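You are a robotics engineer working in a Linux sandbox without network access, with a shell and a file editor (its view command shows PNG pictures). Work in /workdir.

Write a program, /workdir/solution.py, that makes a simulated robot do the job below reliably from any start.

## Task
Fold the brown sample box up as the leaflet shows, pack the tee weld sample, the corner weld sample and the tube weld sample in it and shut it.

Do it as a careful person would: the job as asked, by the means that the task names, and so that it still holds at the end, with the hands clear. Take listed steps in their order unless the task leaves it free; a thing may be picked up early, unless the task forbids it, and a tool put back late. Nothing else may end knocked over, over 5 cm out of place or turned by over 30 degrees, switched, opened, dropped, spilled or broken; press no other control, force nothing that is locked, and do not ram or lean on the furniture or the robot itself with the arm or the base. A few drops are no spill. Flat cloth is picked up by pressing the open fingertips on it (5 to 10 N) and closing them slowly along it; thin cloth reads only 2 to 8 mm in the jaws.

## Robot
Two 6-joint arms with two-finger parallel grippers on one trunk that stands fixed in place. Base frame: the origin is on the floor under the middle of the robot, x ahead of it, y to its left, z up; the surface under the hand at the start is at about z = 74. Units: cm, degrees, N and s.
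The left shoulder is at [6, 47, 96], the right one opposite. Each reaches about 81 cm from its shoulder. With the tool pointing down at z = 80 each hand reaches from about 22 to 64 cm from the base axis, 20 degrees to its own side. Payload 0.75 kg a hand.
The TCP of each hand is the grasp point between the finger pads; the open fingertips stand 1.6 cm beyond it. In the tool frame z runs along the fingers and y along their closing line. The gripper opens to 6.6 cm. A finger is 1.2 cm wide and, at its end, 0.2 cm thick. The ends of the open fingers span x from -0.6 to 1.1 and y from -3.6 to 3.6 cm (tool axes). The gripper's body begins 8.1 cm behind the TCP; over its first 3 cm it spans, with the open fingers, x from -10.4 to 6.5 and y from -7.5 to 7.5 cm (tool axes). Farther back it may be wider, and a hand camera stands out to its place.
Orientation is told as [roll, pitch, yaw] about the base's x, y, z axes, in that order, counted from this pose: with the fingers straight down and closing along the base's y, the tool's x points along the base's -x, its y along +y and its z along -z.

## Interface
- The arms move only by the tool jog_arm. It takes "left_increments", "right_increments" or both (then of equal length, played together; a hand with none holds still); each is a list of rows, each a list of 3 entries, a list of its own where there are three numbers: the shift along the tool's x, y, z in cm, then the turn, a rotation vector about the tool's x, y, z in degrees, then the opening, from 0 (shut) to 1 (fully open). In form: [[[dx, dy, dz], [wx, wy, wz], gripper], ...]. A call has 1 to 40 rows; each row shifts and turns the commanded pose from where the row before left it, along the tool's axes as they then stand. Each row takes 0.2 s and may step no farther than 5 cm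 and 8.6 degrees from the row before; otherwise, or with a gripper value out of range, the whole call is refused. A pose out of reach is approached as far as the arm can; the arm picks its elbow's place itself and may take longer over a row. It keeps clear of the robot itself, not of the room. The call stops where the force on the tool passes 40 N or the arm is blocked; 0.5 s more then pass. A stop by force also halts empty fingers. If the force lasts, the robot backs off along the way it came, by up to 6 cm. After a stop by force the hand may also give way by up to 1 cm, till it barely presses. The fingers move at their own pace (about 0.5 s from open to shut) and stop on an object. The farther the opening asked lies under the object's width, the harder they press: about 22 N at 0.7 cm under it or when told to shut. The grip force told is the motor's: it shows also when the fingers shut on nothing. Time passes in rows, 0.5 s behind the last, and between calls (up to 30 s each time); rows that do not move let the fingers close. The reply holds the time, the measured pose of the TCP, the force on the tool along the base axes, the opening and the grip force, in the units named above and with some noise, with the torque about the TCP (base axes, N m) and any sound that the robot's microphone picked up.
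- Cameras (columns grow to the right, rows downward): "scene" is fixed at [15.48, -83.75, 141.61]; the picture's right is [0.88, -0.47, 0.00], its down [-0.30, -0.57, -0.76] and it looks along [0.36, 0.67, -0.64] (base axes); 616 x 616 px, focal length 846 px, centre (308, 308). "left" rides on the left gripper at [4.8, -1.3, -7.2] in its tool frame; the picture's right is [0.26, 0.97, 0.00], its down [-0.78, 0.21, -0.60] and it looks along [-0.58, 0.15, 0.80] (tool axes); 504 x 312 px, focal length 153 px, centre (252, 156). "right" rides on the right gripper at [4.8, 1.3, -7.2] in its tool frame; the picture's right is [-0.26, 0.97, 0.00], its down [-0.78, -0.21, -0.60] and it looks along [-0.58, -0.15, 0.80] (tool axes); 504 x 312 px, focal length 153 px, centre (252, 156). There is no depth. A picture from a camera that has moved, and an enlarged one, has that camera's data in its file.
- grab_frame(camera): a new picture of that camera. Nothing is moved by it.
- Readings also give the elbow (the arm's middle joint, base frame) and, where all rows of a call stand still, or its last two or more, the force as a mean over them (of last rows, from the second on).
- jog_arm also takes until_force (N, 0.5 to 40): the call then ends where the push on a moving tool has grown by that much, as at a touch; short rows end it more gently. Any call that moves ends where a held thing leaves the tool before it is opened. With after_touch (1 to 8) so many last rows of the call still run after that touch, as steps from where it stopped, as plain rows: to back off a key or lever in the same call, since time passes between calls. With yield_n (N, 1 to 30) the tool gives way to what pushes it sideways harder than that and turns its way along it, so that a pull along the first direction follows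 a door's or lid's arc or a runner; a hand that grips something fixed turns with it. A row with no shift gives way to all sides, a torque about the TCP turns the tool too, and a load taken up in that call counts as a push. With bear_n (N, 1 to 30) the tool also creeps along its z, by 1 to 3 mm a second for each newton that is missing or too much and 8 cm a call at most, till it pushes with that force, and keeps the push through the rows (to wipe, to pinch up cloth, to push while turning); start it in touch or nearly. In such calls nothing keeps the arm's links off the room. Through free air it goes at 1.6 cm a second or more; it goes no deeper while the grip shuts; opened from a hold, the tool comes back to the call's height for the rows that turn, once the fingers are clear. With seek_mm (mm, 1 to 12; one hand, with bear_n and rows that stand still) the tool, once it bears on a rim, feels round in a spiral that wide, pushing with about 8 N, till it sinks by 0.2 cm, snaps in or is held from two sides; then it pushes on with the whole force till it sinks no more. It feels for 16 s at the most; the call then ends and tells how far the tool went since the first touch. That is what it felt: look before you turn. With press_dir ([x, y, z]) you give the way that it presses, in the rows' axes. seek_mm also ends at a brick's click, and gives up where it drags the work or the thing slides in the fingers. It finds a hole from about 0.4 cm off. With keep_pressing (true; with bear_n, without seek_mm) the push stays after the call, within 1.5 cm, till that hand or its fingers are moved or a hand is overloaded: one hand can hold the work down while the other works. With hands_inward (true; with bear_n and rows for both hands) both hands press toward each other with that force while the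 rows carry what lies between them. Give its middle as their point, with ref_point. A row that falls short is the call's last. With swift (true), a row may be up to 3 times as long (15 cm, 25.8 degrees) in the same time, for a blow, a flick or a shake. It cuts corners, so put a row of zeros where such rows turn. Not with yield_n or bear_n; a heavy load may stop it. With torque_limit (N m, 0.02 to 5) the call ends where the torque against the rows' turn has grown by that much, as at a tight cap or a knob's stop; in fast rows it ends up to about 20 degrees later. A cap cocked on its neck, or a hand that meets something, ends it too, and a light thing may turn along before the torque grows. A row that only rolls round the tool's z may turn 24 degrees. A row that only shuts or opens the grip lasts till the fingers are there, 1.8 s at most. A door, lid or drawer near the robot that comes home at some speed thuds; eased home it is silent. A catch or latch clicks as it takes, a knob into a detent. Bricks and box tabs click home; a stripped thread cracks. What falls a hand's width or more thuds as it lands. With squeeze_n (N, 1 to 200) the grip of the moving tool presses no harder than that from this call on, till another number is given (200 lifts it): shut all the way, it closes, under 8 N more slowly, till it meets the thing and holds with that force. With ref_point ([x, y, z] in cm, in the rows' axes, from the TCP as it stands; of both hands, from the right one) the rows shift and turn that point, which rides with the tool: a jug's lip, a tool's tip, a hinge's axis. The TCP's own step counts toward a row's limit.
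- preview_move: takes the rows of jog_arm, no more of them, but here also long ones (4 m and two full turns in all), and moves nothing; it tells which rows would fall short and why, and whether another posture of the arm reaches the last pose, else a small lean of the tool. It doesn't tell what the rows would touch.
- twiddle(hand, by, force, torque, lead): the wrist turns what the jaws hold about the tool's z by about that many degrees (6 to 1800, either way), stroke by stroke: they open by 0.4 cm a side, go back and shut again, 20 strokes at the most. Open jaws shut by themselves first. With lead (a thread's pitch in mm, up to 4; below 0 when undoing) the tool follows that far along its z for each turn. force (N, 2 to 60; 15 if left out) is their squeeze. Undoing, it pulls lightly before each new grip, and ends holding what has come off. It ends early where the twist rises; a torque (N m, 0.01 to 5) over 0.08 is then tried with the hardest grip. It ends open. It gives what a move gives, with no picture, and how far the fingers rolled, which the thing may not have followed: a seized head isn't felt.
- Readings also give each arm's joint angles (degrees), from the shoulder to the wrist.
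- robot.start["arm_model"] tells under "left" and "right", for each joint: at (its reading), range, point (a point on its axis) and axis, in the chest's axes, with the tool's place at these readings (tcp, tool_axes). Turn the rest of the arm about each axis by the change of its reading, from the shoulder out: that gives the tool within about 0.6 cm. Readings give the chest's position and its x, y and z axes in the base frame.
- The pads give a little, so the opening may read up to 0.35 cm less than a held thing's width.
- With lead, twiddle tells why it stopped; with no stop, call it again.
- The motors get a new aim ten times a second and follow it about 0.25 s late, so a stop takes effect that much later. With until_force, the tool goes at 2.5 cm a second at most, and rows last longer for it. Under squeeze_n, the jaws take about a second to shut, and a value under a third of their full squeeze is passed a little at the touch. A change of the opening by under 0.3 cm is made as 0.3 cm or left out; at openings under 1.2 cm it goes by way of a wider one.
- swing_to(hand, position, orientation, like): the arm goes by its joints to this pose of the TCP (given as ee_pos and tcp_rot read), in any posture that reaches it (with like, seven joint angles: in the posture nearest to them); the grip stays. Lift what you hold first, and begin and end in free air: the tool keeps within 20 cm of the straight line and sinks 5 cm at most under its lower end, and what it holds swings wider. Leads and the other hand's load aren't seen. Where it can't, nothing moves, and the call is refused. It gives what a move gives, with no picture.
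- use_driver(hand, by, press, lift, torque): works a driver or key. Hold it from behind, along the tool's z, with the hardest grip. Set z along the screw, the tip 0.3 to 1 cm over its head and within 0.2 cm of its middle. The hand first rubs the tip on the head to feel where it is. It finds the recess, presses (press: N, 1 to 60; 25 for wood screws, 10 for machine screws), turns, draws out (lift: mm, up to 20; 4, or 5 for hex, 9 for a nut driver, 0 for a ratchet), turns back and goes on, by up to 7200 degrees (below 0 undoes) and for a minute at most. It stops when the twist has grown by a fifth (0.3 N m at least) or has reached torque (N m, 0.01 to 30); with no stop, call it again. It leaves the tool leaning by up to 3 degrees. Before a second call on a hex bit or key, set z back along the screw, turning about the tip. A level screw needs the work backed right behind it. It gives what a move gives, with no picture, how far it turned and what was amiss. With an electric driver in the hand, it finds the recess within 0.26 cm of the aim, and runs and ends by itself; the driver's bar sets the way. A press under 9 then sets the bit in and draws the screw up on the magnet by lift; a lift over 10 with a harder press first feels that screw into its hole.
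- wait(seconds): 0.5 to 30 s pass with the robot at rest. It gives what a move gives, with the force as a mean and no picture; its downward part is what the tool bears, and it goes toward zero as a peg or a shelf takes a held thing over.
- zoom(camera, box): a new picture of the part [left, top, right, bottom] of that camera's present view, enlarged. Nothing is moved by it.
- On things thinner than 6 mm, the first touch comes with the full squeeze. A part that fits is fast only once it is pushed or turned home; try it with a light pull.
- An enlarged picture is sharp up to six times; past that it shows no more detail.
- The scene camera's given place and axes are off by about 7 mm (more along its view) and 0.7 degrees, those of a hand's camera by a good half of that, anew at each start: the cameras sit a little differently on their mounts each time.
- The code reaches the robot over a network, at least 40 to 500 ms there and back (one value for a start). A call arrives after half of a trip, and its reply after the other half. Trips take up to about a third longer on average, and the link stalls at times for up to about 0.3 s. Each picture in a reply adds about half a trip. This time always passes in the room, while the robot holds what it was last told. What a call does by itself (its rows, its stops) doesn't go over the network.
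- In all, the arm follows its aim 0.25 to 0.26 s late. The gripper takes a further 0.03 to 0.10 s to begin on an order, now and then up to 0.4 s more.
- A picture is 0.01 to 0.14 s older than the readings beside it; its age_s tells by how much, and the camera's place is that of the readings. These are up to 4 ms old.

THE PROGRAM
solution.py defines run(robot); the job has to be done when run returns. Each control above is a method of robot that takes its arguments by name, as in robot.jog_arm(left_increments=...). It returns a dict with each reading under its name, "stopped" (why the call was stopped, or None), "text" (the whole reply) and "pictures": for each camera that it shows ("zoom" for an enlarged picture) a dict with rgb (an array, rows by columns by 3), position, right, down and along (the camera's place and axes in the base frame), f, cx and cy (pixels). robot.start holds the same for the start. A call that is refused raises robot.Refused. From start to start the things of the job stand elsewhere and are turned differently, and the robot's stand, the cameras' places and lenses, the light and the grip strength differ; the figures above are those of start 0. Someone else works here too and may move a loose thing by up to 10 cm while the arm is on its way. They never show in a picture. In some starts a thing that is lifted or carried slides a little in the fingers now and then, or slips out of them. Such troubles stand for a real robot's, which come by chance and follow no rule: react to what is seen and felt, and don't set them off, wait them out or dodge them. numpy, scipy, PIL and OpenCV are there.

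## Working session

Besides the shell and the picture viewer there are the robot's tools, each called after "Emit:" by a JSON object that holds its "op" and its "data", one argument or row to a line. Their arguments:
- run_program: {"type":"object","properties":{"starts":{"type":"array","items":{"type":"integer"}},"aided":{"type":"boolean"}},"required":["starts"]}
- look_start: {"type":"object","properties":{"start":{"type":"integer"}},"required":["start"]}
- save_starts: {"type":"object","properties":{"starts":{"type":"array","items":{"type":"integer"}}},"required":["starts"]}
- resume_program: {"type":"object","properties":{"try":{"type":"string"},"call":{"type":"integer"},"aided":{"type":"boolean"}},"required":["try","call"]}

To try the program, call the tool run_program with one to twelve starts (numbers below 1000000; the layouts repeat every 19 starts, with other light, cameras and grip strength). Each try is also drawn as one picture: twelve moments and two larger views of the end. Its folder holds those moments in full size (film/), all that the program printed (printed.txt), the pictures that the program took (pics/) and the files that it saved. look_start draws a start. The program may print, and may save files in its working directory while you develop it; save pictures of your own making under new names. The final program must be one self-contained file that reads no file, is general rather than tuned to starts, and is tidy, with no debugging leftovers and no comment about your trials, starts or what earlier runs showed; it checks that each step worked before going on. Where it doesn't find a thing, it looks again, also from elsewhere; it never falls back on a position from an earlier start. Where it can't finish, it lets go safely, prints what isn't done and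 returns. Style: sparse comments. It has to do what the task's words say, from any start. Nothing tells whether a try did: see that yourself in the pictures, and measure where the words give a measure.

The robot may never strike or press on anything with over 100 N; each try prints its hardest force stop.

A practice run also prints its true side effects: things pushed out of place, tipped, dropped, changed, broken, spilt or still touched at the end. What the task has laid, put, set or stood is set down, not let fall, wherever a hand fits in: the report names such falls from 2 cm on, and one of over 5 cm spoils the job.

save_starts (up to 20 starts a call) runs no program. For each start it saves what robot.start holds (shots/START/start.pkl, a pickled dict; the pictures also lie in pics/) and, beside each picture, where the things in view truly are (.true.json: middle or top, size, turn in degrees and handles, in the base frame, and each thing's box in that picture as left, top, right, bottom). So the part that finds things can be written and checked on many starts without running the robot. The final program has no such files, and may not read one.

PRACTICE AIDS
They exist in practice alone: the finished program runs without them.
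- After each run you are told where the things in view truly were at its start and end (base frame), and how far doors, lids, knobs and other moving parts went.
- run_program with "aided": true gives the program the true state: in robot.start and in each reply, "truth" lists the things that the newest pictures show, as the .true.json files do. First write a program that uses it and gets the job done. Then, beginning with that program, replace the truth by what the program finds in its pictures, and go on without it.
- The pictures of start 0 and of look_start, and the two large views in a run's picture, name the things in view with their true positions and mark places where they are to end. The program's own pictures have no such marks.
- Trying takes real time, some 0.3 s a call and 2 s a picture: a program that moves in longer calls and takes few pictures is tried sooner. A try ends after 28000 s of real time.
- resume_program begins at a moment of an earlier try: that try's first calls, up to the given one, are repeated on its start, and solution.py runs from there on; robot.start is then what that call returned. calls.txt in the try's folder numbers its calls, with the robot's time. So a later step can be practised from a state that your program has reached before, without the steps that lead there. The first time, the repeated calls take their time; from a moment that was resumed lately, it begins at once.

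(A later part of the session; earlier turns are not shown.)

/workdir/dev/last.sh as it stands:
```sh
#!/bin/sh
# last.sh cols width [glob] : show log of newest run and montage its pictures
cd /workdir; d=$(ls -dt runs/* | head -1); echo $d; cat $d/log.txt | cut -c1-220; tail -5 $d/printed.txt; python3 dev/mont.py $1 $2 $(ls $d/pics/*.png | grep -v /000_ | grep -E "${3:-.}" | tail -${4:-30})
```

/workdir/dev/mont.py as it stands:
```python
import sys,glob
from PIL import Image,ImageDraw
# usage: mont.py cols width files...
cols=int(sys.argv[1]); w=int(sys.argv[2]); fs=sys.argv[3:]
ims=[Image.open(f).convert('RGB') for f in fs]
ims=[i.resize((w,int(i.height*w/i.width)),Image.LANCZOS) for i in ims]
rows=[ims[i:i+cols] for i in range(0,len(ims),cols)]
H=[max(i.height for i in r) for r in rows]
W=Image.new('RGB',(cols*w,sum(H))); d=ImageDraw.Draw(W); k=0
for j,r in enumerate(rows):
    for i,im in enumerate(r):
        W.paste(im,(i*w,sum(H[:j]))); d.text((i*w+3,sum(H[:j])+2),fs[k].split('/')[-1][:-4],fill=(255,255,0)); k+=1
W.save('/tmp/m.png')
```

```bash
cd /workdir && cat src/a_math.py src/b_arm.py src/c_box.py
```

```text
import re
from itertools import product

import numpy as np
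import cv2
from scipy.ndimage import distance_transform_edt, map_coordinates
from scipy.optimize import least_squares
from scipy.spatial.transform import Rotation

HANDS = ('left', 'right')
UP = np.array([0., 0., 1.])


def vec(*a):
    return np.array(a, float)


def unit(v):
    v = np.asarray(v, float)
    return v / np.linalg.norm(v)


def sin(deg):
    return np.sin(np.radians(deg))


def cos(deg):
    return np.cos(np.radians(deg))


def turn(deg):
    return cv2.Rodrigues(np.radians(np.asarray(deg, float)))[0]


def turn_of(R):
    return np.degrees(Rotation.from_matrix(R).as_rotvec())


def wrap(deg):
    return (deg + 180) % 360 - 180


def rx(deg):
    c, s = cos(deg), sin(deg)
    return np.array([[1, 0, 0], [0, c, -s], [0, s, c]])


def ry(deg):
    c, s = cos(deg), sin(deg)
    return np.array([[c, 0, s], [0, 1, 0], [-s, 0, c]])


def rz(deg):
    c, s = cos(deg), sin(deg)
    return np.array([[c, -s, 0], [s, c, 0], [0, 0, 1]])


def axes(z, y):
    z = unit(z)
    y = unit(y - z * np.dot(y, z))
    return np.stack([np.cross(y, z), y, z], 1)


class Trouble(Exception):
    pass


# ---------------------------------------------------------------- arms

DOWN = np.diag([-1., 1., -1.])
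UPPER, UPPER_BEND, FORE, WRIST = 30.59, 11.23, 30.0, 19.98
TIP = vec(0.45, 0, 1.61)
SPAN = 6.6
FRICTION = vec(0.28, 0.7, 0.55, 0.1, 0.13, 0.24)
STIFFNESS = vec(43, 265, 227, 10, 37, 10.4)
LIMITS = np.array([[-170, 170], [-100, 68], [5, 174], [-170, 170], [5, 123], [-171, 171]])
HAND_BALLS = np.array([(-0.45, 0, -11.7, 3.8), (-0.45, 4.8, -11.7, 3.3), (-0.45, -4.8, -11.7, 3.3), (4.5, 0, -9.4, 2.0),
                       (-8.7, 0, -13.2, 3.2), (-4.5, 0, -15, 2.5), (-0.45, 0, -17, 3.6), (-0.45, 0, -21.6, 3.6)])
FINGER_BALLS = np.array([(0, 0, -1.2, 0.8), (0, 0.2, -3.2, 1.5), (-0.2, 0.6, -6.2, 2.5)])


class Arm:
    """Kinematics and state of one arm. Poses are those of the middle of the fingertips."""

    def __init__(self, name, reading):
        self.name = name
        self.side = 1 if name == 'left' else -1
        self.shoulder = np.add(reading['chest position'], reading['arm_model'][name]['point'][1])
        self.offset, self.mount = np.zeros(6), np.zeros(6)
        self.heading, self.drift = np.zeros(6), np.zeros(6)
        self.read(reading)
        picture, (p, R) = reading['pictures'][name], self.told
        self.camera = ((picture['position'] - p) @ R - TIP, R.T @ np.stack([picture[k] for k in ('right', 'down', 'along')], 1))
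        self.cmd = self.told
        self.grip = min(1., self.gap / SPAN)
        self.goal = self.pose()
        self.push = np.zeros(3)
        self.bend = np.zeros(6)
        self.finger = 0

    def read(self, r):
        a, s = r[self.name + '_joint angles'], -self.side
        rough = vec(s * a[0], a[1], a[3], s * a[4], a[5], s * a[6])
        R = Rotation.from_euler('xyz', r[self.name + '_tcp_rot'], degrees=True).as_matrix() @ DOWN
        self.told = (vec(*r[self.name + '_ee_pos']), R)
        fine = self.ik(self.told[0] + R @ TIP, R, rough)
        self.q = fine if fine is not None and np.abs(fine - rough).max() < 0.4 else rough
        self.gap = r[self.name + '_finger_gap']
        self.force = vec(*r[self.name + '_wrist_force'])

    def chain(self, q):
        A = rz(q[0])
        elbow = self.shoulder + A @ ry(q[1] + UPPER_BEND)[:, 2] * UPPER
        F = A @ ry(q[1] + q[2] - 90)
        return elbow, elbow + F[:, 0] * FORE, F @ rx(q[3]) @ ry(q[4]) @ rx(q[5]) @ ry(90)

    def fk(self, q):
        _, wrist, R = self.chain(q)
        return wrist + R @ (TIP + [0, 0, WRIST]), R

    def ik(self, p, R, near):
        d = p - R @ (TIP + [0, 0, WRIST]) - self.shoulder
        r, far = np.hypot(d[0], d[1]), np.linalg.norm(d)
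        if not 8 < far < UPPER + FORE - 0.1:
            return None
        waist = np.degrees(np.arctan2(d[1], d[0]))
        upper = np.degrees(np.arctan2(r, d[2]) - np.arccos((UPPER**2 + far**2 - FORE**2) / (2 * UPPER * far)))
        bend = 180 - np.degrees(np.arccos((UPPER**2 + FORE**2 - far**2) / (2 * UPPER * FORE)))
        M = (rz(waist) @ ry(upper + bend - 90)).T @ R @ ry(-90)
        options = []
        for s in (1, -1):
            w = np.degrees([np.arctan2(s * M[1, 0], -s * M[2, 0]), s * np.arccos(np.clip(M[0, 0], -1, 1)),
                            np.arctan2(s * M[0, 1], s * M[0, 2])])
            options.append(np.r_[waist, upper - UPPER_BEND, bend + UPPER_BEND, near[3:] + wrap(w - near[3:])])
        return min(options, key=lambda q: np.abs(q - near).sum())

    def solve(self, p, R):
        """The joint angles for a pose with the wrist bent the usual way, or None."""
        q = self.ik(p, R, vec(0, 0, 0, 0, 400, 0))
        if q is not None:
            q = wrap(q)
            if q[4] < 0:
                q[3:] = wrap(q[3] + 180), -q[4], wrap(q[5] + 180)
        return q

    def ease(self, q):
        """How many degrees a posture stays away from the joints' ends and from a stretched arm or wrist."""
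        return -99 if q is None else min((q - LIMITS[:, 0]).min(), (LIMITS[:, 1] - q).min(), q[2] - 25, q[4] - 12)

    def balls(self, q, grip):
        elbow, wrist, R = self.chain(q)
        half = FINGER_BALLS + [0, grip * SPAN / 2, 0, 0]
        hand = np.r_[half, half * [1, -1, 1, 1], HAND_BALLS]
        hand[:, :3] = wrist + (hand[:, :3] + TIP + [0, 0, WRIST]) @ R.T
        return np.r_[hand, [(*(wrist + (elbow - wrist) * t), 4.5) for t in (0.25, 0.5, 0.75, 1)]]

    def pose(self):
        return self.fk(self.q + self.offset)

    def give(self, q, push):
        """How far the joints yield when the fingertips push with this force."""
        tips = np.array([p + R[:, 1] * self.finger * self.grip * SPAN / 2 for p, R in map(self.fk, q + 0.01 * np.eye(7, 6))])
        J = (tips[:6] - tips[6]) / np.radians(0.01) / 100
        return np.degrees(J @ push / STIFFNESS)

    def spring(self, push):
        """How far this push would move the fingertips if nothing stood against it."""
        q = self.q + self.offset
        return (self.fk(q + 0.1 * self.give(q, push))[0] - self.fk(q)[0]) * 10

    def trail(self, q):
        """How far the command has to lead the joints, for their weight and for their friction on the present heading."""
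        elbow, wrist, R = self.chain(q)
        load = (1.5 * (elbow - self.shoulder) + wrist - elbow + 5 * R[:, 2]) @ rz(q[0])[:, 0] / 40 - 1.37
        sag = vec(0, -1.15 - 0.7 * load, -0.45, np.cross(R[:, 2], UP) @ (wrist - elbow) / 21, 0, 0)
        return sag + self.drift + (FRICTION + vec(0, 0.5 * load, 0, 0, 0, 0)) * self.heading

    def orders(self, path, gently=False):
        """The poses to command for a path, with the joints' sag, friction and give made up for."""
        q, out = self.q, []
        for p, R, grip, push in path:
            want = self.ik(p, R, q + self.offset)
            if want is None:
                raise Trouble('the %s hand cannot reach %s' % (self.name, np.round(p)))
            bend = self.give(want, push) if push.any() else np.zeros(6)
            want = want - self.offset
            drive = want - q + (bend - self.bend) * (np.abs(want - q) < 0.03) * ((FRICTION < 0.3) | (np.linalg.norm(push) > 8))
            swing = 0.25 if gently else 2
            self.heading = np.clip(self.heading + np.clip(drive / 0.06, -swing, swing), -1, 1)
            q, self.bend, self.push, self.goal, self.grip = want, bend, push, (p, R), grip
            P, Q = self.fk(q + bend + self.trail(q))
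            out.append((P - Q @ TIP, Q, grip))
        return out

    def rows(self, orders):
        out = []
        for P, Q, grip in orders:
            p, R = self.cmd
            out.append([(R.T @ (P - p)).tolist(), turn_of(R.T @ Q).tolist(), float(grip)])
            self.cmd = (P, Q)
        return out

    def resume(self):
        self.cmd, self.goal, self.heading = self.told, self.pose(), np.zeros(6)
        self.push, self.bend = np.zeros(3), np.zeros(6)

    def lag(self):
        q = self.ik(self.cmd[0] + self.cmd[1] @ TIP, self.cmd[1], self.q)
        return np.zeros(6) if q is None else q - self.q

    def learn_sag(self, before):
        moved = (np.abs(self.q - before) > 1.0) & (np.abs(self.heading) > 0.99)
        self.drift = self.drift + 0.4 * moved * np.clip(self.lag() - self.trail(self.q), -1, 1)


class Rig:
    def __init__(self, robot):
        self.robot = robot
        self.arms = {h: Arm(h, robot.start) for h in HANDS}
        self.reply = robot.start

    def __getitem__(self, hand):
        return self.arms[hand]

    def take(self, reply):
        self.reply = reply
        for arm in self.arms.values():
            arm.read(reply)

    def move(self, ways, step=1.5, spin=6., free=False, rest=0, **options):
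        """Moves the hands together through their waypoints (p, R, opening, push); None keeps a value."""
        last = {h: (*self[h].goal, self[h].grip, self[h].push) for h in ways}
        paths = {h: [] for h in ways}
        for k in range(max(map(len, ways.values()))):
            ends, n = {}, 1
            for h, way in ways.items():
                point = tuple(way[k]) if k < len(way) else ()
                ends[h] = [old if new is None else new for old, new in zip(last[h], (point + (None,) * 4))]
                n = max(n, int(np.ceil(max(np.linalg.norm(ends[h][0] - last[h][0]) / step,
                                           np.linalg.norm(turn_of(last[h][1].T @ ends[h][1])) / spin,
                                           np.linalg.norm(ends[h][3] - last[h][3]) / 3))))
            for h, (P, Q, G, F) in ends.items():
                p, R, g, f = last[h]
                w = turn_of(R.T @ Q)
                paths[h] += [(p + (P - p) * t, R @ turn(w * t), g + (G - g) * t, f + (F - f) * t)
                             for t in np.arange(1, n + 1) / n]
                last[h] = (P, Q, G, F)
        return self.play({h: path + path[-1:] * rest for h, path in paths.items()}, free, **options)

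    def play(self, paths, free=False, gently=False, **options):
        before = {h: self[h].q for h in paths}
        orders = {h: self[h].orders(path, gently) for h, path in paths.items()}
        while any(orders.values()):
            standing = {h: (*self[h].cmd, self[h].grip) for h in HANDS}
            self.take(self.robot.jog_arm(**{h + '_increments': self[h].rows(todo[:40]) for h, todo in orders.items()}, **options))
            stop = self.reply['stopped']
            if stop and 'left the tool' in stop:
                note('  go on:', stop[:60])
                orders = self.catch_up(orders, standing, int(re.search(r'row (\d+)', stop).group(1)) - 1)
            elif stop or 'out of reach' in self.reply['text']:
                note('stopped:', stop)
                for arm in self.arms.values():
                    arm.resume()
                raise Trouble('a hand was stopped')
            else:
                orders = {h: todo[40:] for h, todo in orders.items()}
        for h in paths if free else ():
            self[h].learn_sag(before[h])

    def catch_up(self, orders, standing, done):
        """The orders left after a stop, which has set both commands to the measured poses."""
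        count = len(next(iter(orders.values()))) - done
        rest = {h: orders[h][done:] if h in orders else [standing[h]] * count for h in HANDS}
        for h, todo in rest.items():
            (p, R), (P, Q, grip) = self[h].told, todo[0]
            self[h].cmd = (p, R)
            todo[:0] = [(p + (P - p) * t, R @ turn(turn_of(R.T @ Q) * t), grip) for t in (0.25, 0.5, 0.75)]
        return rest

    def swing(self, hand, p, R):
        arm = self[hand]
        q = arm.ik(p, R, arm.q + arm.offset)
        if q is None:
            raise Trouble('the %s hand cannot reach %s' % (hand, np.round(p)))
        P, Q = arm.fk(q - arm.offset)
        P, s = P - Q @ TIP, -arm.side
        rpy = Rotation.from_matrix(Q @ DOWN.T).as_euler('xyz', degrees=True)
        self.take(self.robot.swing_to(hand=hand, position=P.tolist(), orientation=rpy.tolist(),
                                      like=[s * q[0], q[1], 0., q[2], s * q[3], q[4], s * q[5]]))
        arm.resume()
        if not self.reply['stopped']:
            arm.cmd, arm.goal = (P, Q), (p, R)

    def settle(self, hands, within=0.12):
        for _ in range(3):
            off = [h for h in hands if np.linalg.norm(self[h].pose()[0] - self[h].goal[0]) > within]
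            if not off:
                break
            for h in off:
                arm = self[h]
                miss = arm.ik(*arm.goal, arm.q + arm.offset) - arm.offset - arm.q
                arm.drift = arm.drift + 0.5 * np.clip(miss, -0.6, 0.6) * (miss * arm.heading > 0)
            self.move({h: [()] for h in off})


# ---------------------------------------------------------------- the box

TABLE = 74.0
HALF_CARD = 0.15
SIDE_X, SIDE_END, EAR_Y, WALL_Y, HEIGHT = 9.15, 13.05, 5.32, 5.65, 3.91
TOP_Y, INNER_Y, INNER_END = 9.56, 10.24, 13.81
WING_X, WING_END, FLAP_Y, FLAP_END = 8.77, 11.83, 19.87, 22.9


def mirrored(half):
    return half + [(-x, y) for x, y in half[::-1]]


def blank_panels():
    """Per panel: parent, direction away from its crease, the crease's distance, outline on the flat blank."""
    panels = {
        'base': (None, None, 0, mirrored([(SIDE_X, -WALL_Y), (SIDE_X, WALL_Y)])),
        'front': ('base', (0, -1), WALL_Y, mirrored([(9.27, -TOP_Y), (9.27, -6.18), (SIDE_X, -WALL_Y)])),
        'top': ('front', (0, -1), TOP_Y, mirrored([(8.85, -INNER_Y), (8.85, -TOP_Y)])),
        'inner': ('top', (0, -1), INNER_Y, mirrored([(8.56, -INNER_END), (8.85, -INNER_Y)])),
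        'back': ('base', (0, 1), WALL_Y, mirrored([(SIDE_X, WALL_Y), (SIDE_X, TOP_Y)])),
        'lid': ('back', (0, 1), TOP_Y, mirrored([(WING_X, TOP_Y), (WING_X, FLAP_Y)])),
        'flap': ('lid', (0, 1), FLAP_Y, mirrored([(8.2, FLAP_Y), (7.08, FLAP_END)]))}
    for s in (1, -1):
        for name, parent, away, crease, outline in (
                ('side', 'base', (s, 0), SIDE_X, [(SIDE_X, -5.33), (SIDE_END, -5.33), (SIDE_END, 5.33), (SIDE_X, 5.33)]),
                ('front ear', ('side', s), (0, -1), EAR_Y,
                 [(9.47, -10.27), (11.82, -10.27), (12.85, -8.28), (12.85, -EAR_Y), (9.47, -EAR_Y)]),
                ('back ear', ('side', s), (0, 1), EAR_Y, [(9.48, EAR_Y), (12.85, EAR_Y), (12.85, 7.95), (11.87, 9.9), (9.48, 9.9)]),
                ('tab', 'inner', None, 0, [(3.46, -14.11), (6.57, -14.11), (6.75, -INNER_END), (3.29, -INNER_END)]),
                ('wing', 'lid', (s, 0), WING_X, [(WING_X, 10.15), (9.35, 10.3), (9.97, 10.71), (10.61, 11.42), (11.23, 12.32),
                                                 (WING_END, 13.56), (WING_END, 17.94), (WING_X, 19.13)])):
            panels[name, s] = (parent, away, crease, [(s * x, y) for x, y in outline][::s])
    return panels


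class Panel:
    def __init__(self, parent, away, crease, outline):
        self.parent, self.away = parent, away and vec(*away, 0)
        self.pivot = away and self.away * crease + UP * HALF_CARD
        self.corners = np.c_[outline, np.full(len(outline), HALF_CARD)]
        sides = np.roll(self.corners, -1, 0) - self.corners
        self.normals = np.array([unit(np.cross(d, UP)) for d in sides])
        counts = (np.linalg.norm(sides, axis=1) / 0.4).astype(int)
        self.rim = np.array([a + d * (i + 0.5) / n for a, d, n in zip(self.corners, sides, counts) for i in range(n)])
        self.rim_normals = np.repeat(self.normals, counts, 0)

    def holds(self, points):
        return (points @ self.normals.T < (self.corners * self.normals).sum(1)).all(-1)


PANELS = {name: Panel(*data) for name, data in blank_panels().items()}
CREASES = [name for name, panel in PANELS.items() if panel.away is not None]


class Box:
    """Place (x, y, yaw) and crease angles. Its own axes: X along the long side, Y towards the lid."""

    def __init__(self, place, angles=()):
        self.place = np.array(place, float)
        self.angles = {**dict.fromkeys(CREASES, 0.), **dict(angles)}
        self.origin, self.axes = vec(*self.place[:2], TABLE), rz(self.place[2])

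    def bent(self, angles):
        return Box(self.place, {**self.angles, **angles})

    def world(self, p):
        return self.origin + np.asarray(p, float) @ self.axes.T

    def local(self, p):
        return (np.asarray(p, float) - self.origin) @ self.axes

    def frames(self):
        frames = {None: (self.axes, self.origin)}
        for name, panel in PANELS.items():
            R, t = frames[panel.parent]
            if self.angles.get(name):
                Q = turn(np.cross(panel.away, UP) * self.angles[name])
                R, t = R @ Q, t + R @ (panel.pivot - Q @ panel.pivot)
            frames[name] = (R, t)
        del frames[None]
        return frames


def card_depth(frames, eye, rays):
    """How far along each ray the nearest panel lies."""
    depth = np.full(len(rays), np.inf)
    for name, (R, t) in frames.items():
        o, d = (eye - t) @ R, rays @ R
        far = (HALF_CARD - o[2]) / np.where(np.abs(d[:, 2]) < 1e-6, 1e-6, d[:, 2])
        depth = np.where((far > 0) & (far < depth) & PANELS[name].holds(o + d * far[:, None]), far, depth)
    return depth
```

```bash
cd /workdir && cat src/d_sight.py src/e_job.py
```

```text
# ---------------------------------------------------------------- pictures

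FINGER_EDGES = [[(0.96, 3.27, 1.61), (1.52, 4.31, -1.)], [(0.96, 3.27, 1.61), (-0.06, 3.27, 1.61)],
                [(-0.06, 3.27, 1.61), (-0.96, 3.51, -1.)]]


def sample(image, uv, order=1):
    return map_coordinates(image, [uv[..., 1] - 0.5, uv[..., 0] - 0.5], order=order)


class View:
    """A picture, sorted into card and table, with the pose that its camera is believed to have."""

    def __init__(self, picture, arm=None):
        self.f, self.centre, self.arm = picture['f'], vec(picture['cx'], picture['cy']), arm
        self.eye = vec(*picture['position'])
        self.axes = np.stack([picture['right'], picture['down'], picture['along']], 1)
        self.given = (self.eye, self.axes)
        if arm:
            p, R = arm.told
            self.q, self.gap = arm.q, arm.gap
            self.given = ((self.eye - p) @ R - TIP, R.T @ self.axes)
        self.rgb = picture['rgb'].astype(np.float32)
        r, g, b = cv2.split(cv2.GaussianBlur(self.rgb, (0, 0), 0.7))
        total = r + g + b + 1
        self.card = (r - b > 0.1 * total) & (r > g) & (g > b) & (r > 45)
        self.table = (g - r > 0.06 * total) & (b - r > 0.05 * total) & (total > 90)
        self.brown = self.card & (r - b > 0.15 * total)
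        self.paper = (r >= b - 0.02 * total) & (r - b < 0.12 * total) & (total > 270)
        self.kind = self.card.astype(np.float32) - self.table
        self.tone = self.rgb[..., 0] - 0.3 * self.rgb[..., 2]

    def pose(self, mount, offset=None):
        eye, axes_ = self.given[0] + mount[:3], turn(mount[3:]) @ self.given[1]
        if self.arm:
            p, R = self.arm.fk(self.q + offset)
            eye, axes_ = p + R @ eye, R @ axes_
        return eye, axes_

    def project(self, points, pose=None):
        eye, axes_ = pose or (self.eye, self.axes)
        d = (points - eye) @ axes_
        return self.centre + self.f * d[..., :2] / np.maximum(d[..., 2:], 0.01)

    def rays(self, uv):
        return np.c_[(uv - self.centre) / self.f, np.ones(len(uv))] @ self.axes.T

    def shows(self, uv, margin=0):
        return ((uv > margin) & (uv < vec(*self.card.shape[::-1]) - margin)).all(-1)

    def outline(self, frames):
        """Rim points that should stand out against the table: panel index, flat point, pixel and outward normal."""
        index, flat, here, beside, out = [], [], [], [], []
        for i, (name, (R, t)) in enumerate(frames.items()):
            rim, normals = PANELS[name].rim, PANELS[name].rim_normals
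            along = np.cross(UP, normals)
            away = np.cross(along, rim - (self.eye - t) @ R)
            away *= np.sign((away * normals).sum(1))[:, None]
            points = rim + np.outer(np.sign(away[:, 2]), UP * HALF_CARD)
            index += [i] * len(rim)
            flat.append(points)
            for store, p in ((here, points), (beside, points + 0.01 * along), (out, points + 1e-3 * away)):
                store.append(self.project(p @ R.T + t))
        index, flat, uv = np.array(index), np.concatenate(flat), np.concatenate(here)
        n = (np.concatenate(beside) - uv)[:, ::-1] * [1, -1]
        n *= (np.sign((n * (np.concatenate(out) - uv)).sum(1)) / (np.linalg.norm(n, axis=1) + 1e-9))[:, None]
        keep = self.shows(uv, 4)
        for step in (0.5, 3.5):
            keep[keep] = np.isinf(card_depth(frames, self.eye, self.rays(uv[keep] + step * n[keep])))
        return index[keep], flat[keep], uv[keep], n[keep]

    def edges(self, uv, n, reach):
        """The nearest step from card to table along each normal: how far off, and whether there is one."""
        s = np.arange(-reach - 3, reach + 3.1, 0.5)
        line = uv[:, None] + n[:, None] * s[:, None]
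        kind, tone = sample(self.kind, line, 0), sample(self.tone, line)
        drop = np.maximum(tone[:, 5:-7] - tone[:, 7:-5], 0) * (kind[:, 1:-11] > 0) * (kind[:, 11:-1] < 0)
        s = s[6:-6]
        nearest = s[np.where(drop > 4, np.abs(s), np.inf).argmin(1)]
        drop = drop * (np.abs(s - nearest[:, None]) < 3.1)
        weight = np.maximum(drop - 0.6 * drop.max(1, initial=0)[:, None], 0)
        return weight @ s / (weight.sum(1) + 1e-9), drop.max(1, initial=0) > 4


def align(views, model, spread, reaches):
    """Fits model(x) -> (box, camera poses) to the outlines. Gives x, its covariance, and outline points matched and missed."""
    x, spread = np.zeros(len(spread)), np.array(spread, float)
    for reach in reaches:
        box, poses = model(x)
        frames, pairs = box.frames(), []
        for view, pose in zip(views, poses):
            view.eye, view.axes = pose
            index, flat, uv, n = view.outline(frames)
            off, found = view.edges(uv, n, reach)
            pairs.append((index[found], flat[found], (uv + n * off[:, None])[found], n[found]))
        scale = max(0.5, reach / 5)

        def misses(x):
            box, poses = model(x)
            R, t = map(np.array, zip(*box.frames().values()))
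            return np.concatenate([((view.project(np.einsum('nij,nj->ni', R[index], flat) + t[index], pose) - uv) * n).sum(1)
                                   for view, pose, (index, flat, uv, n) in zip(views, poses, pairs)])

        for _ in range(3):
            miss = misses(x)
            weight = 1 / (scale**2 + miss**2) / 4
            J = np.array([misses(x + 1e-3 * e) - miss for e in np.eye(len(x))]).T * 1e3
            cover = np.linalg.inv(J.T * weight @ J + np.diag(spread**-2))
            x = x - cover @ (J.T * weight @ miss + x / spread**2)
    box, poses = model(x)
    frames, matched, missed = box.frames(), 0, 0
    for view, pose in zip(views, poses):
        view.eye, view.axes = pose
        _, _, uv, n = view.outline(frames)
        off, found = view.edges(uv, n, 2)
        matched += (found & (np.abs(off) < 1.2)).sum()
        missed += ((sample(view.kind, uv - 3 * n, 0) < 0) | (sample(view.kind, uv + 3 * n, 0) > 0)).sum()
    return x, cover, matched, missed


def place_camera(view, box, shift=2., twist=4., reaches=(40, 25, 15, 8, 4, 2, 2)):
    eye, axes_ = view.eye, view.axes
    return align([view], lambda x: (box, [(eye + x[:3], turn(x[3:]) @ axes_)]), [shift] * 3 + [twist] * 3, reaches)


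def place_box(views, box, loose=(), shift=1., reaches=(16, 8, 4, 2, 2)):
    """The box as the views show it; loose tells how many degrees each uncertain crease may be off."""
    loose, poses = dict(loose), [(view.eye, view.axes) for view in views]

    def model(x):
        return Box(box.place + x[:3], {**box.angles, **{k: box.angles[k] + d for k, d in zip(loose, x[3:])}}), poses

    x, cover, matched, missed = align(views, model, [shift, shift, 4 * shift, *loose.values()], reaches)
    return model(x)[0], matched, missed


GRID = np.stack(np.meshgrid(np.arange(0, 110, 0.5), np.arange(-75, 75, 0.5), [TABLE], indexing='ij'), -1)[:, :, 0]


def from_above(view, image, height=0.):
    return sample(image.astype(np.float32), view.project(GRID + UP * height))


def blank_guesses(views):
    """The likeliest place of the flat blank, and the likeliest with the lid the other way."""
    seen = sum(from_above(view, view.kind) for view in views)
    seen = np.pad(np.clip(seen, -1, 1), 54)
    cells = np.stack(np.meshgrid(*[np.arange(-54, 55) / 2] * 2, [0.], indexing='ij'), -1)[:, :, 0]
    guesses = []
    for yaw in range(0, 360, 4):
        shape = sum(panel.holds(cells @ rz(yaw)) for panel in PANELS.values()).clip(0, 1).astype(np.float32)
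        score = cv2.matchTemplate(seen, 2 * shape - cv2.dilate(shape, np.ones((11, 11))), cv2.TM_CCORR)
        guesses.append((score.max(), *GRID[np.unravel_index(score.argmax(), score.shape)][:2], wrap(yaw)))
    best = max(guesses)
    return [Box(g[1:]) for g in (best, max(g for g in guesses if abs(wrap(g[3] - best[3])) > 120))]


def find_leaflet(views):
    """Balls that cover the leaflet's board, known by its two large drawings and its foot on the table; or None."""
    across = np.arange(-20.5, 21, 0.5)
    drawn = (np.abs(across + 9.7) < 5) | (np.abs(across - 10.4) < 5)
    rows = [('table', 0, -1.2, across), ('paper', 0, 0.9, across), ('brown', 4, 2.3, across[drawn]), ('paper', 4, 2.3, across[~drawn])]
    maps = [np.pad(np.max([from_above(v, getattr(v, kind), z) for v in views], 0), 44) for kind, z, _, _ in rows]
    best = (0.,)
    for yaw in range(-180, 1, 3):
        score = 1
        for seen, (_, _, back, line) in zip(maps, rows):
            cells = np.round(2 * np.c_[line, np.full(len(line), back)] @ rz(yaw)[:2, :2].T).astype(int) + 44
            kernel = np.zeros((89, 89), np.float32)
            kernel[tuple(cells.T)] = 1
            score = score * cv2.matchTemplate(seen, kernel / kernel.sum(), cv2.TM_CCORR)
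        best = max(best, (score.max(), *GRID[np.unravel_index(score.argmax(), score.shape)], yaw))
    note('leaflet', np.round(best, 2))
    if best[0] < 0.15:
        return None
    face = np.array([(a, 0.5 * b + 2, 0.866 * b - 1) for a in np.linspace(-19, 19, 11) for b in np.linspace(1, 28, 8)])
    return np.c_[vec(*best[1:4]) + face @ rz(best[4]).T, np.full(len(face), 3.3)]


def finger_edges(views):
    """Points on the edges of the open fingers: where they are on the hand, their pixels and normals."""
    view = views[0]
    image = np.median([v.rgb[..., 1] for v in views], 0)
    ends = np.array([np.multiply(edge, [1, s, 1]) - TIP for s in (1, -1) for edge in FINGER_EDGES])
    points = ends[:, :1] + np.linspace(0.2, 0.7, 8)[:, None] * (ends[:, 1:] - ends[:, :1])
    inside = np.repeat([[(0.35, 3.6 * s, 0.3) - TIP] for s in (1, -1)], 3, 0)
    best = None
    for rise in np.arange(-1.2, 1.3, 0.2):
        pose = (view.given[0] + view.given[1][:, 2] * rise, view.given[1])
        uv = view.project(points, pose)
        n = np.array([unit(line[-1] - line[0])[::-1] * [1, -1] for line in uv])[:, None]
        n = n * np.sign(((uv - view.project(inside, pose)) * n).sum(-1))[..., None]
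        shifts = np.stack(np.meshgrid(*[np.arange(-26, 27.)] * 2), -1).reshape(-1, 1, 1, 2)
        score = (sample(image, uv + shifts + 1.5 * n) - sample(image, uv + shifts - 1.5 * n)).clip(-40, 40).mean((1, 2))
        if best is None or score.max() > best[0]:
            best = (score.max(), uv + shifts[score.argmax()], n)
    _, uv, n = best
    s = np.arange(-3, 3.1, 0.25)
    line = sample(image, uv[..., None, :] + n[..., None, :] * s[:, None])
    rise = line[..., 4:] - line[..., :-4]
    weight = np.maximum(rise - 0.6 * rise.max(-1, keepdims=True), 1e-9)
    return points, uv + n * (weight @ s[2:-2] / weight.sum(-1))[..., None], n


def calibrate(arms, sightings, boxes):
    """Joint offsets, camera mounts and the blank's places from (view, covariance, index of the place) sightings."""
    fingers = {h: finger_edges([v for v, _, _ in sightings if v.arm is arms[h] and v.gap > 6.4]) for h in HANDS}
    first = {h: next(v for v, _, _ in sightings if v.arm is arms[h]) for h in HANDS}
    noise = np.diag([0.08] * 3 + [0.2] * 3)**2
    whiten = [np.linalg.cholesky(np.linalg.inv(cover + noise)).T for _, cover, _ in sightings]
    spread = np.tile([2.5] * 6 + [0.5] * 3 + [0.4] * 3, 2)

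    def misses(x):
        own = dict(zip(HANDS, x[:24].reshape(2, 2, 6)))
        out = [x[:24] / spread]
        for (view, _, k), W in zip(sightings, whiten):
            box, (offset, mount) = Box(boxes[k].place + x[24 + 3 * k:27 + 3 * k]), own[view.arm.name]
            eye, axes_ = view.pose(mount, offset)
            out.append(W @ np.r_[boxes[k].world(box.local(eye)) - view.eye, turn_of(boxes[k].axes @ box.axes.T @ axes_ @ view.axes.T)])
        for h, (points, uv, n) in fingers.items():
            view, mount = first[h], own[h][1]
            out.append(((view.project(points, (view.given[0] + mount[:3], turn(mount[3:]) @ view.given[1])) - uv) * n).sum(-1).ravel() / 2)
        return np.concatenate(out)

    fit = least_squares(misses, np.zeros(24 + 3 * len(boxes)), loss='soft_l1', f_scale=1.5)
    for h, (offset, mount) in zip(HANDS, fit.x[:24].reshape(2, 2, 6)):
        arms[h].offset, arms[h].mount = offset, mount
    note('calibrated', fit.cost, 'of', len(fit.fun), fit.x)
    return [Box(box.place + d) for box, d in zip(boxes, fit.x[24:].reshape(-1, 3))]


# ---------------------------------------------------------------- moving about and looking

OTHER = {'left': 'right', 'right': 'left'}


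def tool(facing, lean=0., towards=0.):
    """Fingers down with the hand's camera on the side `facing`, the hand then leant over `towards`; both are bearings."""
    return turn(vec(-sin(towards), cos(towards), 0) * lean) @ rz(facing + 180) @ DOWN


def apart(a, b):
    """The least gap between two sets of balls, over any leading axes."""
    far = (a[..., :3]**2).sum(-1)[..., None] + (b[..., :3]**2).sum(-1)[..., None, :] - 2 * a[..., :3] @ b[..., :3].swapaxes(-1, -2)
    return (np.sqrt(np.maximum(far, 0)) - a[..., 3:] - b[..., None, :, 3]).min((-1, -2))


def in_step(free):
    """The quickest way through a table of which steps of two routes may be held at once, or None."""
    ways = {(0, 0): [(0, 0)]}
    for i, j in np.argwhere(free):
        before = [ways[k] for k in ((i - 1, j - 1), (i - 1, j), (i, j - 1)) if k in ways]
        if before:
            ways[i, j] = min(before, key=len) + [(i, j)]
    return ways.get((free.shape[0] - 1, free.shape[1] - 1))


class Bench:
    def __init__(self, robot):
        self.robot, self.rig = robot, Rig(robot)
        self.box = self.anchor = self.holding = None
        self.leaflet = np.zeros((0, 4))

    def room(self, balls):
        """Clearance of an arm's balls from the table, the robot's stand and the leaflet."""
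        body = balls[..., 6:, :]
        stand = np.hypot(np.maximum(body[..., 0] - 17.5, 0), np.maximum(body[..., 2] - 83.5, 0))
        gap = (np.minimum(stand, body[..., 2] - TABLE) - body[..., 3]).min(-1)
        return np.minimum(gap, apart(balls, self.leaflet)) if len(self.leaflet) else gap

    def card_balls(self):
        if self.box is None:
            return np.array([(40, 0, TABLE, 0.)])
        points = np.concatenate([PANELS[name].rim[::4] @ R.T + t for name, (R, t) in self.box.frames().items()])
        return np.c_[points, np.full(len(points), 0.3)]

    def route(self, arm, p, R, rise, back):
        """Joint angles along a way that goes up and out to the arm's own side, across by the joints, and back down."""
        def leg(p, R, near):
            top = vec(*p[:2], max(p[2], TABLE + rise))
            return [arm.ik(point, R, near) for point in [p] + [top] * int(top[2] > p[2]) + [top + vec(0, arm.side * back, 0)] * (back > 0)]

        end = arm.solve(p, R)
        if end is None:
            raise Trouble('the %s hand cannot reach %s' % (arm.name, np.round(p)))
        knots = leg(*arm.goal, arm.q + arm.offset) + leg(p, R, end)[::-1]
        if any(q is None for q in knots):
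            return None
        route = knots[:1]
        for a, b in zip(knots, knots[1:]):
            poses = [arm.fk(a + (b - a) * t) for t in np.linspace(0, 1, 5)]
            n = max(max(np.linalg.norm(P - p_) / 4, np.linalg.norm(turn_of(R_.T @ Q)) / 14) for (p_, R_), (P, Q) in zip(poses, poses[1:]))
            route += [a + (b - a) * t for t in np.linspace(0, 1, int(np.ceil(4 * n)) + 1)[1:]]
        return route

    def routes(self, hand, goal, card):
        """A hand's routes that keep clear of the room and the card, with the arm's balls along them."""
        arm, found = self.rig[hand], []
        if goal is None:
            return [([None], arm.balls(arm.q + arm.offset, arm.grip)[None])]
        for back in (0, 7, 15):
            clear = []
            for rise in (0, 7, 10, 14, 19, 25):
                route = self.route(arm, *goal[:2], rise, back)
                if route is not None and len(clear) < 2:
                    balls = np.array([arm.balls(q, max(arm.grip, goal[2])) for q in route])
                    gaps = np.c_[self.room(balls) - 1, apart(balls, card) - 1, balls[:, 0, 2] - TABLE - 5]
                    if (gaps > np.minimum(np.minimum(gaps[0], gaps[-1]), 0.5) - 0.4).all():
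                        clear.append((route, balls))
            found += clear
        return found

    def travel(self, **goals):
        """Takes hands through free air to (p, R, opening), given in the base frame."""
        card, best = self.card_balls(), None
        pairs = product(*[self.routes(h, goals.get(h), card) for h in HANDS])
        for (left, a), (right, b) in sorted(pairs, key=lambda pair: max(len(route) for route, _ in pair)):
            if best is None or max(len(left), len(right)) < len(best):
                gaps = apart(a[:, None], b)
                steps = in_step(gaps > min(2.5, gaps[0, 0] - 0.3, gaps[-1, -1] - 0.3))
                if steps and (best is None or len(steps) < len(best)):
                    best = [{'left': left[i], 'right': right[j]} for i, j in steps]
        if best is None:
            raise Trouble('there is no free way for the hands')
        self.rig.play({h: [(*self.rig[h].fk(step[h]), goals[h][2], np.zeros(3)) for step in best[1:] or best] for h in goals}, free=True, swift=True)

    def view(self, hand):
        arm = self.rig[hand]
        view = View(self.robot.grab_frame(camera=hand)['pictures'][hand], arm)
        view.eye, view.axes = view.pose(arm.mount, arm.offset)
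        return view

    def sight(self, view, box, **options):
        x, cover, matched, missed = place_camera(view, box, **options)
        return cover if matched > 50 and missed < 0.1 * matched else None

    def find_blank(self, views):
        scores = []
        for box in blank_guesses(views):
            score = 0
            for view in views:
                pose = (view.eye, view.axes)
                _, _, matched, missed = place_camera(view, box)
                view.eye, view.axes = pose
                score += matched - 2 * missed
            scores.append((score, box))
        score, box = max(scores, key=lambda s: s[0])
        return box if score > 100 else None

    def outlooks(self, hand, count):
        """Postures from which a hand's camera sees much of the blank, unlike each other and in a short round."""
        arm, rng, found = self.rig[hand], np.random.default_rng(0), []
        rim = self.box.world(np.concatenate([PANELS[name].corners for name in PANELS if name != 'base']))
        for _ in range(1500):
            R = tool(rng.uniform(-110, 110) + 90 * arm.side, rng.uniform(0, 35), rng.uniform(0, 360))
            p = self.box.world((0, 4, rng.uniform(8, 18))) + rz(90 * arm.side + rng.uniform(-70, 70))[:, 0] * rng.uniform(0, 26)
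            q = arm.solve(p, R)
            if arm.ease(q) > 10 and self.room(arm.balls(q, 1)) > 3:
                d = (rim - p - R @ arm.camera[0]) @ R @ arm.camera[1]
                u, v = (d[:, :2] / np.maximum(d[:, 2:], 0.1)).T
                seen = (np.abs(u) < 1.55) & (v > -0.97) & ((v < -0.3) | (np.abs(u) < 0.3) & (v < 0.5))
                found.append(((seen / np.maximum(np.linalg.norm(d, axis=1), 22)).sum(), q, p, R))
        found = sorted(found, key=lambda f: -f[0])[:max(len(found) // 4, count)]
        if not found:
            raise Trouble('the %s hand cannot look at the blank' % hand)
        chosen = found[:1]
        while len(chosen) < count:
            chosen.append(max(found, key=lambda f: min(np.linalg.norm((f[1] - c[1]) * [2, 2, 2, 1, 1, 0.5]) for c in chosen)))
        chosen.sort(key=lambda f: f[1][5])
        if abs(chosen[0][1][5] - arm.q[5]) > abs(chosen[-1][1][5] - arm.q[5]):
            chosen.reverse()
        return [(p, R, 1) for _, _, p, R in chosen]

    def aside(self, hand):
        return vec(30, 33 * self.rig[hand].side, TABLE + 20), tool(90 * self.rig[hand].side), 1

    def survey(self):
        """Looks at the flat blank from several sides, which also tells how the arms and cameras truly sit."""
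        sightings = []
        for h in HANDS:
            for i, goal in enumerate(self.outlooks(h, 5)):
                self.travel(**{h: goal}, **({} if i else {OTHER[h]: self.aside(OTHER[h])}))
                view = self.view(h)
                cover = self.sight(view, self.box)
                note(h, 'sighted' if cover is not None else 'lost')
                if cover is not None:
                    sightings.append((view, cover, 0))
        self.box, = calibrate(self.rig.arms, sightings, [self.box])
        for arm in self.rig.arms.values():
            arm.goal = arm.pose()

    def go(self, step=1.5, spin=6., free=False, rest=0, gently=False, **ways):
        """Moves hands through waypoints (p, R, opening, push) given in the box's axes; None keeps a value."""
        B = self.box.axes
        maps = (self.box.world, lambda R: B @ R, float, lambda f: B @ vec(*f))
        ways = {h: [[None if v is None else f(v) for v, f in zip(point, maps)] for point in (way if isinstance(way, list) else [way])]
                for h, way in ways.items()}
        self.rig.move(ways, step, spin, free, rest, gently=gently)
        self.follow()

    def follow(self):
        """The card goes along with the fingertip that holds it down."""
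        if self.anchor:
            hand, before = self.anchor
            now = self.rig[hand].pose()[0]
            self.box = Box(self.box.place + (now - before) * [1, 1, 0], self.box.angles)
            self.anchor = (hand, now)

    def hover(self, **goals):
        self.travel(**{h: (self.box.world(p), self.box.axes @ R, grip) for h, (p, R, grip) in goals.items()})

    def tip(self, hand):
        return self.box.local(self.rig[hand].pose()[0])

    def relook(self, hands, loose=()):
        views = [self.view(h) for h in hands]
        box, matched, missed = place_box(views, self.box, loose)
        note('relook', hands, box.place - self.box.place, matched, missed, {k: round(box.angles[k]) for k in dict(loose)})
        self.box = box
```

Emit:
{"op": "resume_program", "data": {
  "try": "050_start8",
  "call": 193,
  "aided": true
}}

```text
start 8: the program ran to its end; ended at 334 s after 17 calls; force stops 0; side effects: lab box is still touched; picture: runs/054_start8/film.png
truly, at the start (base frame, cm): brown sample box middle [36.2, -3.8, 74.1], turned -35.0 degrees; tee weld sample middle [39.6, 24.8, 75.0], turned -35.0 degrees; brown sample box inside top [36.3, -3.6, 74.3], turned -35.0 degrees; corner weld sample middle [23.7, 20.0, 75.0], turned 99.0 degrees; tube weld sample middle [62.7, -18.0, 75.0], turned 59.0 degrees; brown sample box right front ear middle [40.7, -16.5, 74.1], turned to -0.0 degrees (shut 90.0, open 0.0); brown sample box right side middle [45.2, -10.2, 74.1], turned to 0.0 degrees (shut 90.0, open 0.0); brown sample box wall top middle [30.4, -11.8, 74.1], turned to -0.0 degrees (shut 90.0, open 0.0); brown sample box front wall middle [31.7, -10.0, 74.1], turned to -0.0 degrees (shut 90.0, open 0.0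); brown sample box inner wall middle [29.1, -13.7, 74.1], turned to -0.0 degrees (shut 90.0, open 0.0); brown sample box right back ear middle [49.6, -4.0, 74.1], turned to 0.0 degrees (shut 90.0, open 0.0); brown sample box left lid wing middle [36.6, 14.3, 74.1], turned to 0.0 degrees (shut 90.0, open 0.0); brown sample box left back ear middle [31.5, 8.8, 74.1], turned to 0.0 degrees (shut 90.0, open 0.0); brown sample box back wall middle [40.6, 2.5, 74.1], turned to -0.0 degrees (shut 90.0, open 0.0); brown sample box left front ear middle [22.6, -3.7, 74.1], turned to -0.0 degrees (shut 90.0, open 0.0); brown sample box left side middle [27.1, 2.7, 74.1], turned to 0.0 degrees (shut 90.0, open 0.0)
truly, at the end (base frame, cm): brown sample box middle [41.8, 0.6, 74.1], turned -36.0 degrees; tee weld sample middle [39.6, 24.8, 75.0], turned -35.0 degrees; brown sample box inside top [41.9, 0.8, 74.3], turned -36.0 degrees; corner weld sample middle [23.7, 20.0, 75.0], turned 99.0 degrees; tube weld sample middle [62.7, -18.0, 75.0], turned 59.0 degrees; brown sample box back wall middle [46.3, 6.8, 74.2], turned to 1.0 degrees (shut 90.0, open 0.0); brown sample box wall top middle [38.6, -3.7, 78.2], turned to 70.1 degrees (shut 90.0, open 0.0); brown sample box right back ear middle [50.4, 0.8, 76.0], turned to 92.2 degrees (shut 90.0, open 0.0); brown sample box inner wall middle [38.8, -3.4, 76.4], turned to 107.4 degrees (shut 90.0, open 0.0); brown sample box front wall middle [38.4, -3.9, 76.1], turned to 89.6 degrees (shut 90.0, open 0.0); brown sample box right front ear middle [44.0, -7.6, 76.0], turned to 89.5 degrees (shut 90.0, open 0.0); brown sample box right side middle [49.1, -4.8, 76.1], turned to 91.3 degrees (shut 90.0, open 0.0); brown sample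 box left back ear middle [39.5, 9.4, 76.2], turned to 80.9 degrees (shut 90.0, open 0.0); brown sample box lid middle [50.5, 12.5, 74.3], turned to -0.2 degrees (shut 90.0, open 0.0); brown sample box left side middle [34.3, 6.1, 76.1], turned to 87.9 degrees (shut 90.0, open 0.0); brown sample box right lid wing middle [58.8, 6.7, 74.3], turned to 0.2 degrees (shut 90.0, open 0.0)
truly, parts that move: brown sample box right front ear turns from 90 (shut) to 0 (open) degrees: -0 at the start, -0 to 96.9 on the way, 89.5 at the end; brown sample box right side turns from 90 (shut) to 0 (open) degrees: 0 at the start, 0 to 92 on the way, 91.3 at the end; brown sample box wall top turns from 90 (shut) to 0 (open) degrees: -0 at the start, -0 to 98.7 on the way, 70.1 at the end; brown sample box front wall turns from 90 (shut) to 0 (open) degrees: -0 at the start, -0 to 90.5 on the way, 89.6 at the end; brown sample box inner wall turns from 90 (shut) to 0 (open) degrees: -0 at the start, -0 to 110.5 on the way, 107.4 at the end; brown sample box right back ear turns from 90 (shut) to 0 (open) degrees: 0 at the start, 0 to 92.3 on the way, 92.2 at the end; brown sample box left lid wing turns from 90 (shut) to 0 (open) degrees: 0 at the start, 0 to 0 on the way, 0 at the end; brown sample box left back ear turns from 90 (shut) to 0 (open) degrees: 0 at the start, 0 to 80.9 on the way, 80.9 at the end
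```

```bash
cd /workdir && dev/last.sh 4 300 zoom 8
```

```text
runs/054_start8
share right 19 margin 2.16 hold [2.   4.   0.62] [-0.32  0.56  0.77] [ 0.34  0.82 -0.45]
relook ['right'] [ 0.08 -0.06  0.2 ] 77 16 {}
SNAP 198 t=324.1 6 ls=85 rs=83 lfe=95 rfe=96 lbe=81 rbe=92 fw=89 wt=62 iw=11 bw=1 box=[41.8, 0.6]-36 err [-0.2 -0.6 -0.4]
   r [ 2.23 -4.91  4.39] want [ 2.01 -5.07  3.92] F [-1.81 -8.16  6.9 ] g 4.75
SNAP 200 t=326.5 10 ls=92 rs=92 lfe=92 rfe=92 lbe=81 rbe=92 fw=89 wt=99 iw=41 bw=1 box=[41.8, 0.6]-36 err [-0.2 -0.6 -0.4]
   r [ 2.2  -4.47  1.81] want [ 2.   -4.8   1.59] F [ -2.48 -13.5    7.5 ] g 3.62
SNAP 202 t=327.8 11 ls=92 rs=92 lfe=91 rfe=91 lbe=81 rbe=92 fw=89 wt=98 iw=40 bw=1 box=[41.8, 0.6]-36 err [-0.2 -0.6 -0.4]
   r [ 2.17 -4.13  0.83] want [ 2.   -4.6   0.81] F [0.13 1.34 3.9 ] g 3.62
SNAP 204 t=329.9 closed ls=88 rs=91 lfe=90 rfe=90 lbe=81 rbe=92 fw=90 wt=70 iw=110 bw=2 box=[41.8, 0.6]-36 TILT 1 err [-0.2 -0.6 -0.4]
   l [1.92 3.93 0.35] want [2.14 2.77 0.62] F [ 3.3  -2.29 20.7 ] g 0.0 r [ 2.14 -5.1   0.95] want [ 2.01 -5.35  0.82] F [ 4.89 14.28 -7.5 ] g 1.08
SNAP 206 t=331.5 pinch ls=88 rs=91 lfe=90 rfe=90 lbe=81 rbe=92 fw=90 wt=70 iw=110 bw=1 box=[41.8, 0.6]-36 err [-0.2 -0.6 -0.4]
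   l [1.92 3.93 0.34] want [2.15 2.76 0.62] F [ 2.61 -1.18 24.  ] g 0.0 r [ 2.13 -5.21  0.75] want [ 2.02 -5.36  0.82] F [ 5.72 20.23 -2.7 ] g 0.86
relook ('left', 'right') [-0.28  0.41 -0.67] 103 2 {'front': 88}
SNAP 210 t=333.5 rest ls=88 rs=91 lfe=90 rfe=90 lbe=81 rbe=92 fw=90 wt=70 iw=107 bw=1 box=[41.8, 0.6]-36 err [-0.5 -0.2 -1. ]
CHECKPOINT rolled call 210 t 333.5
```

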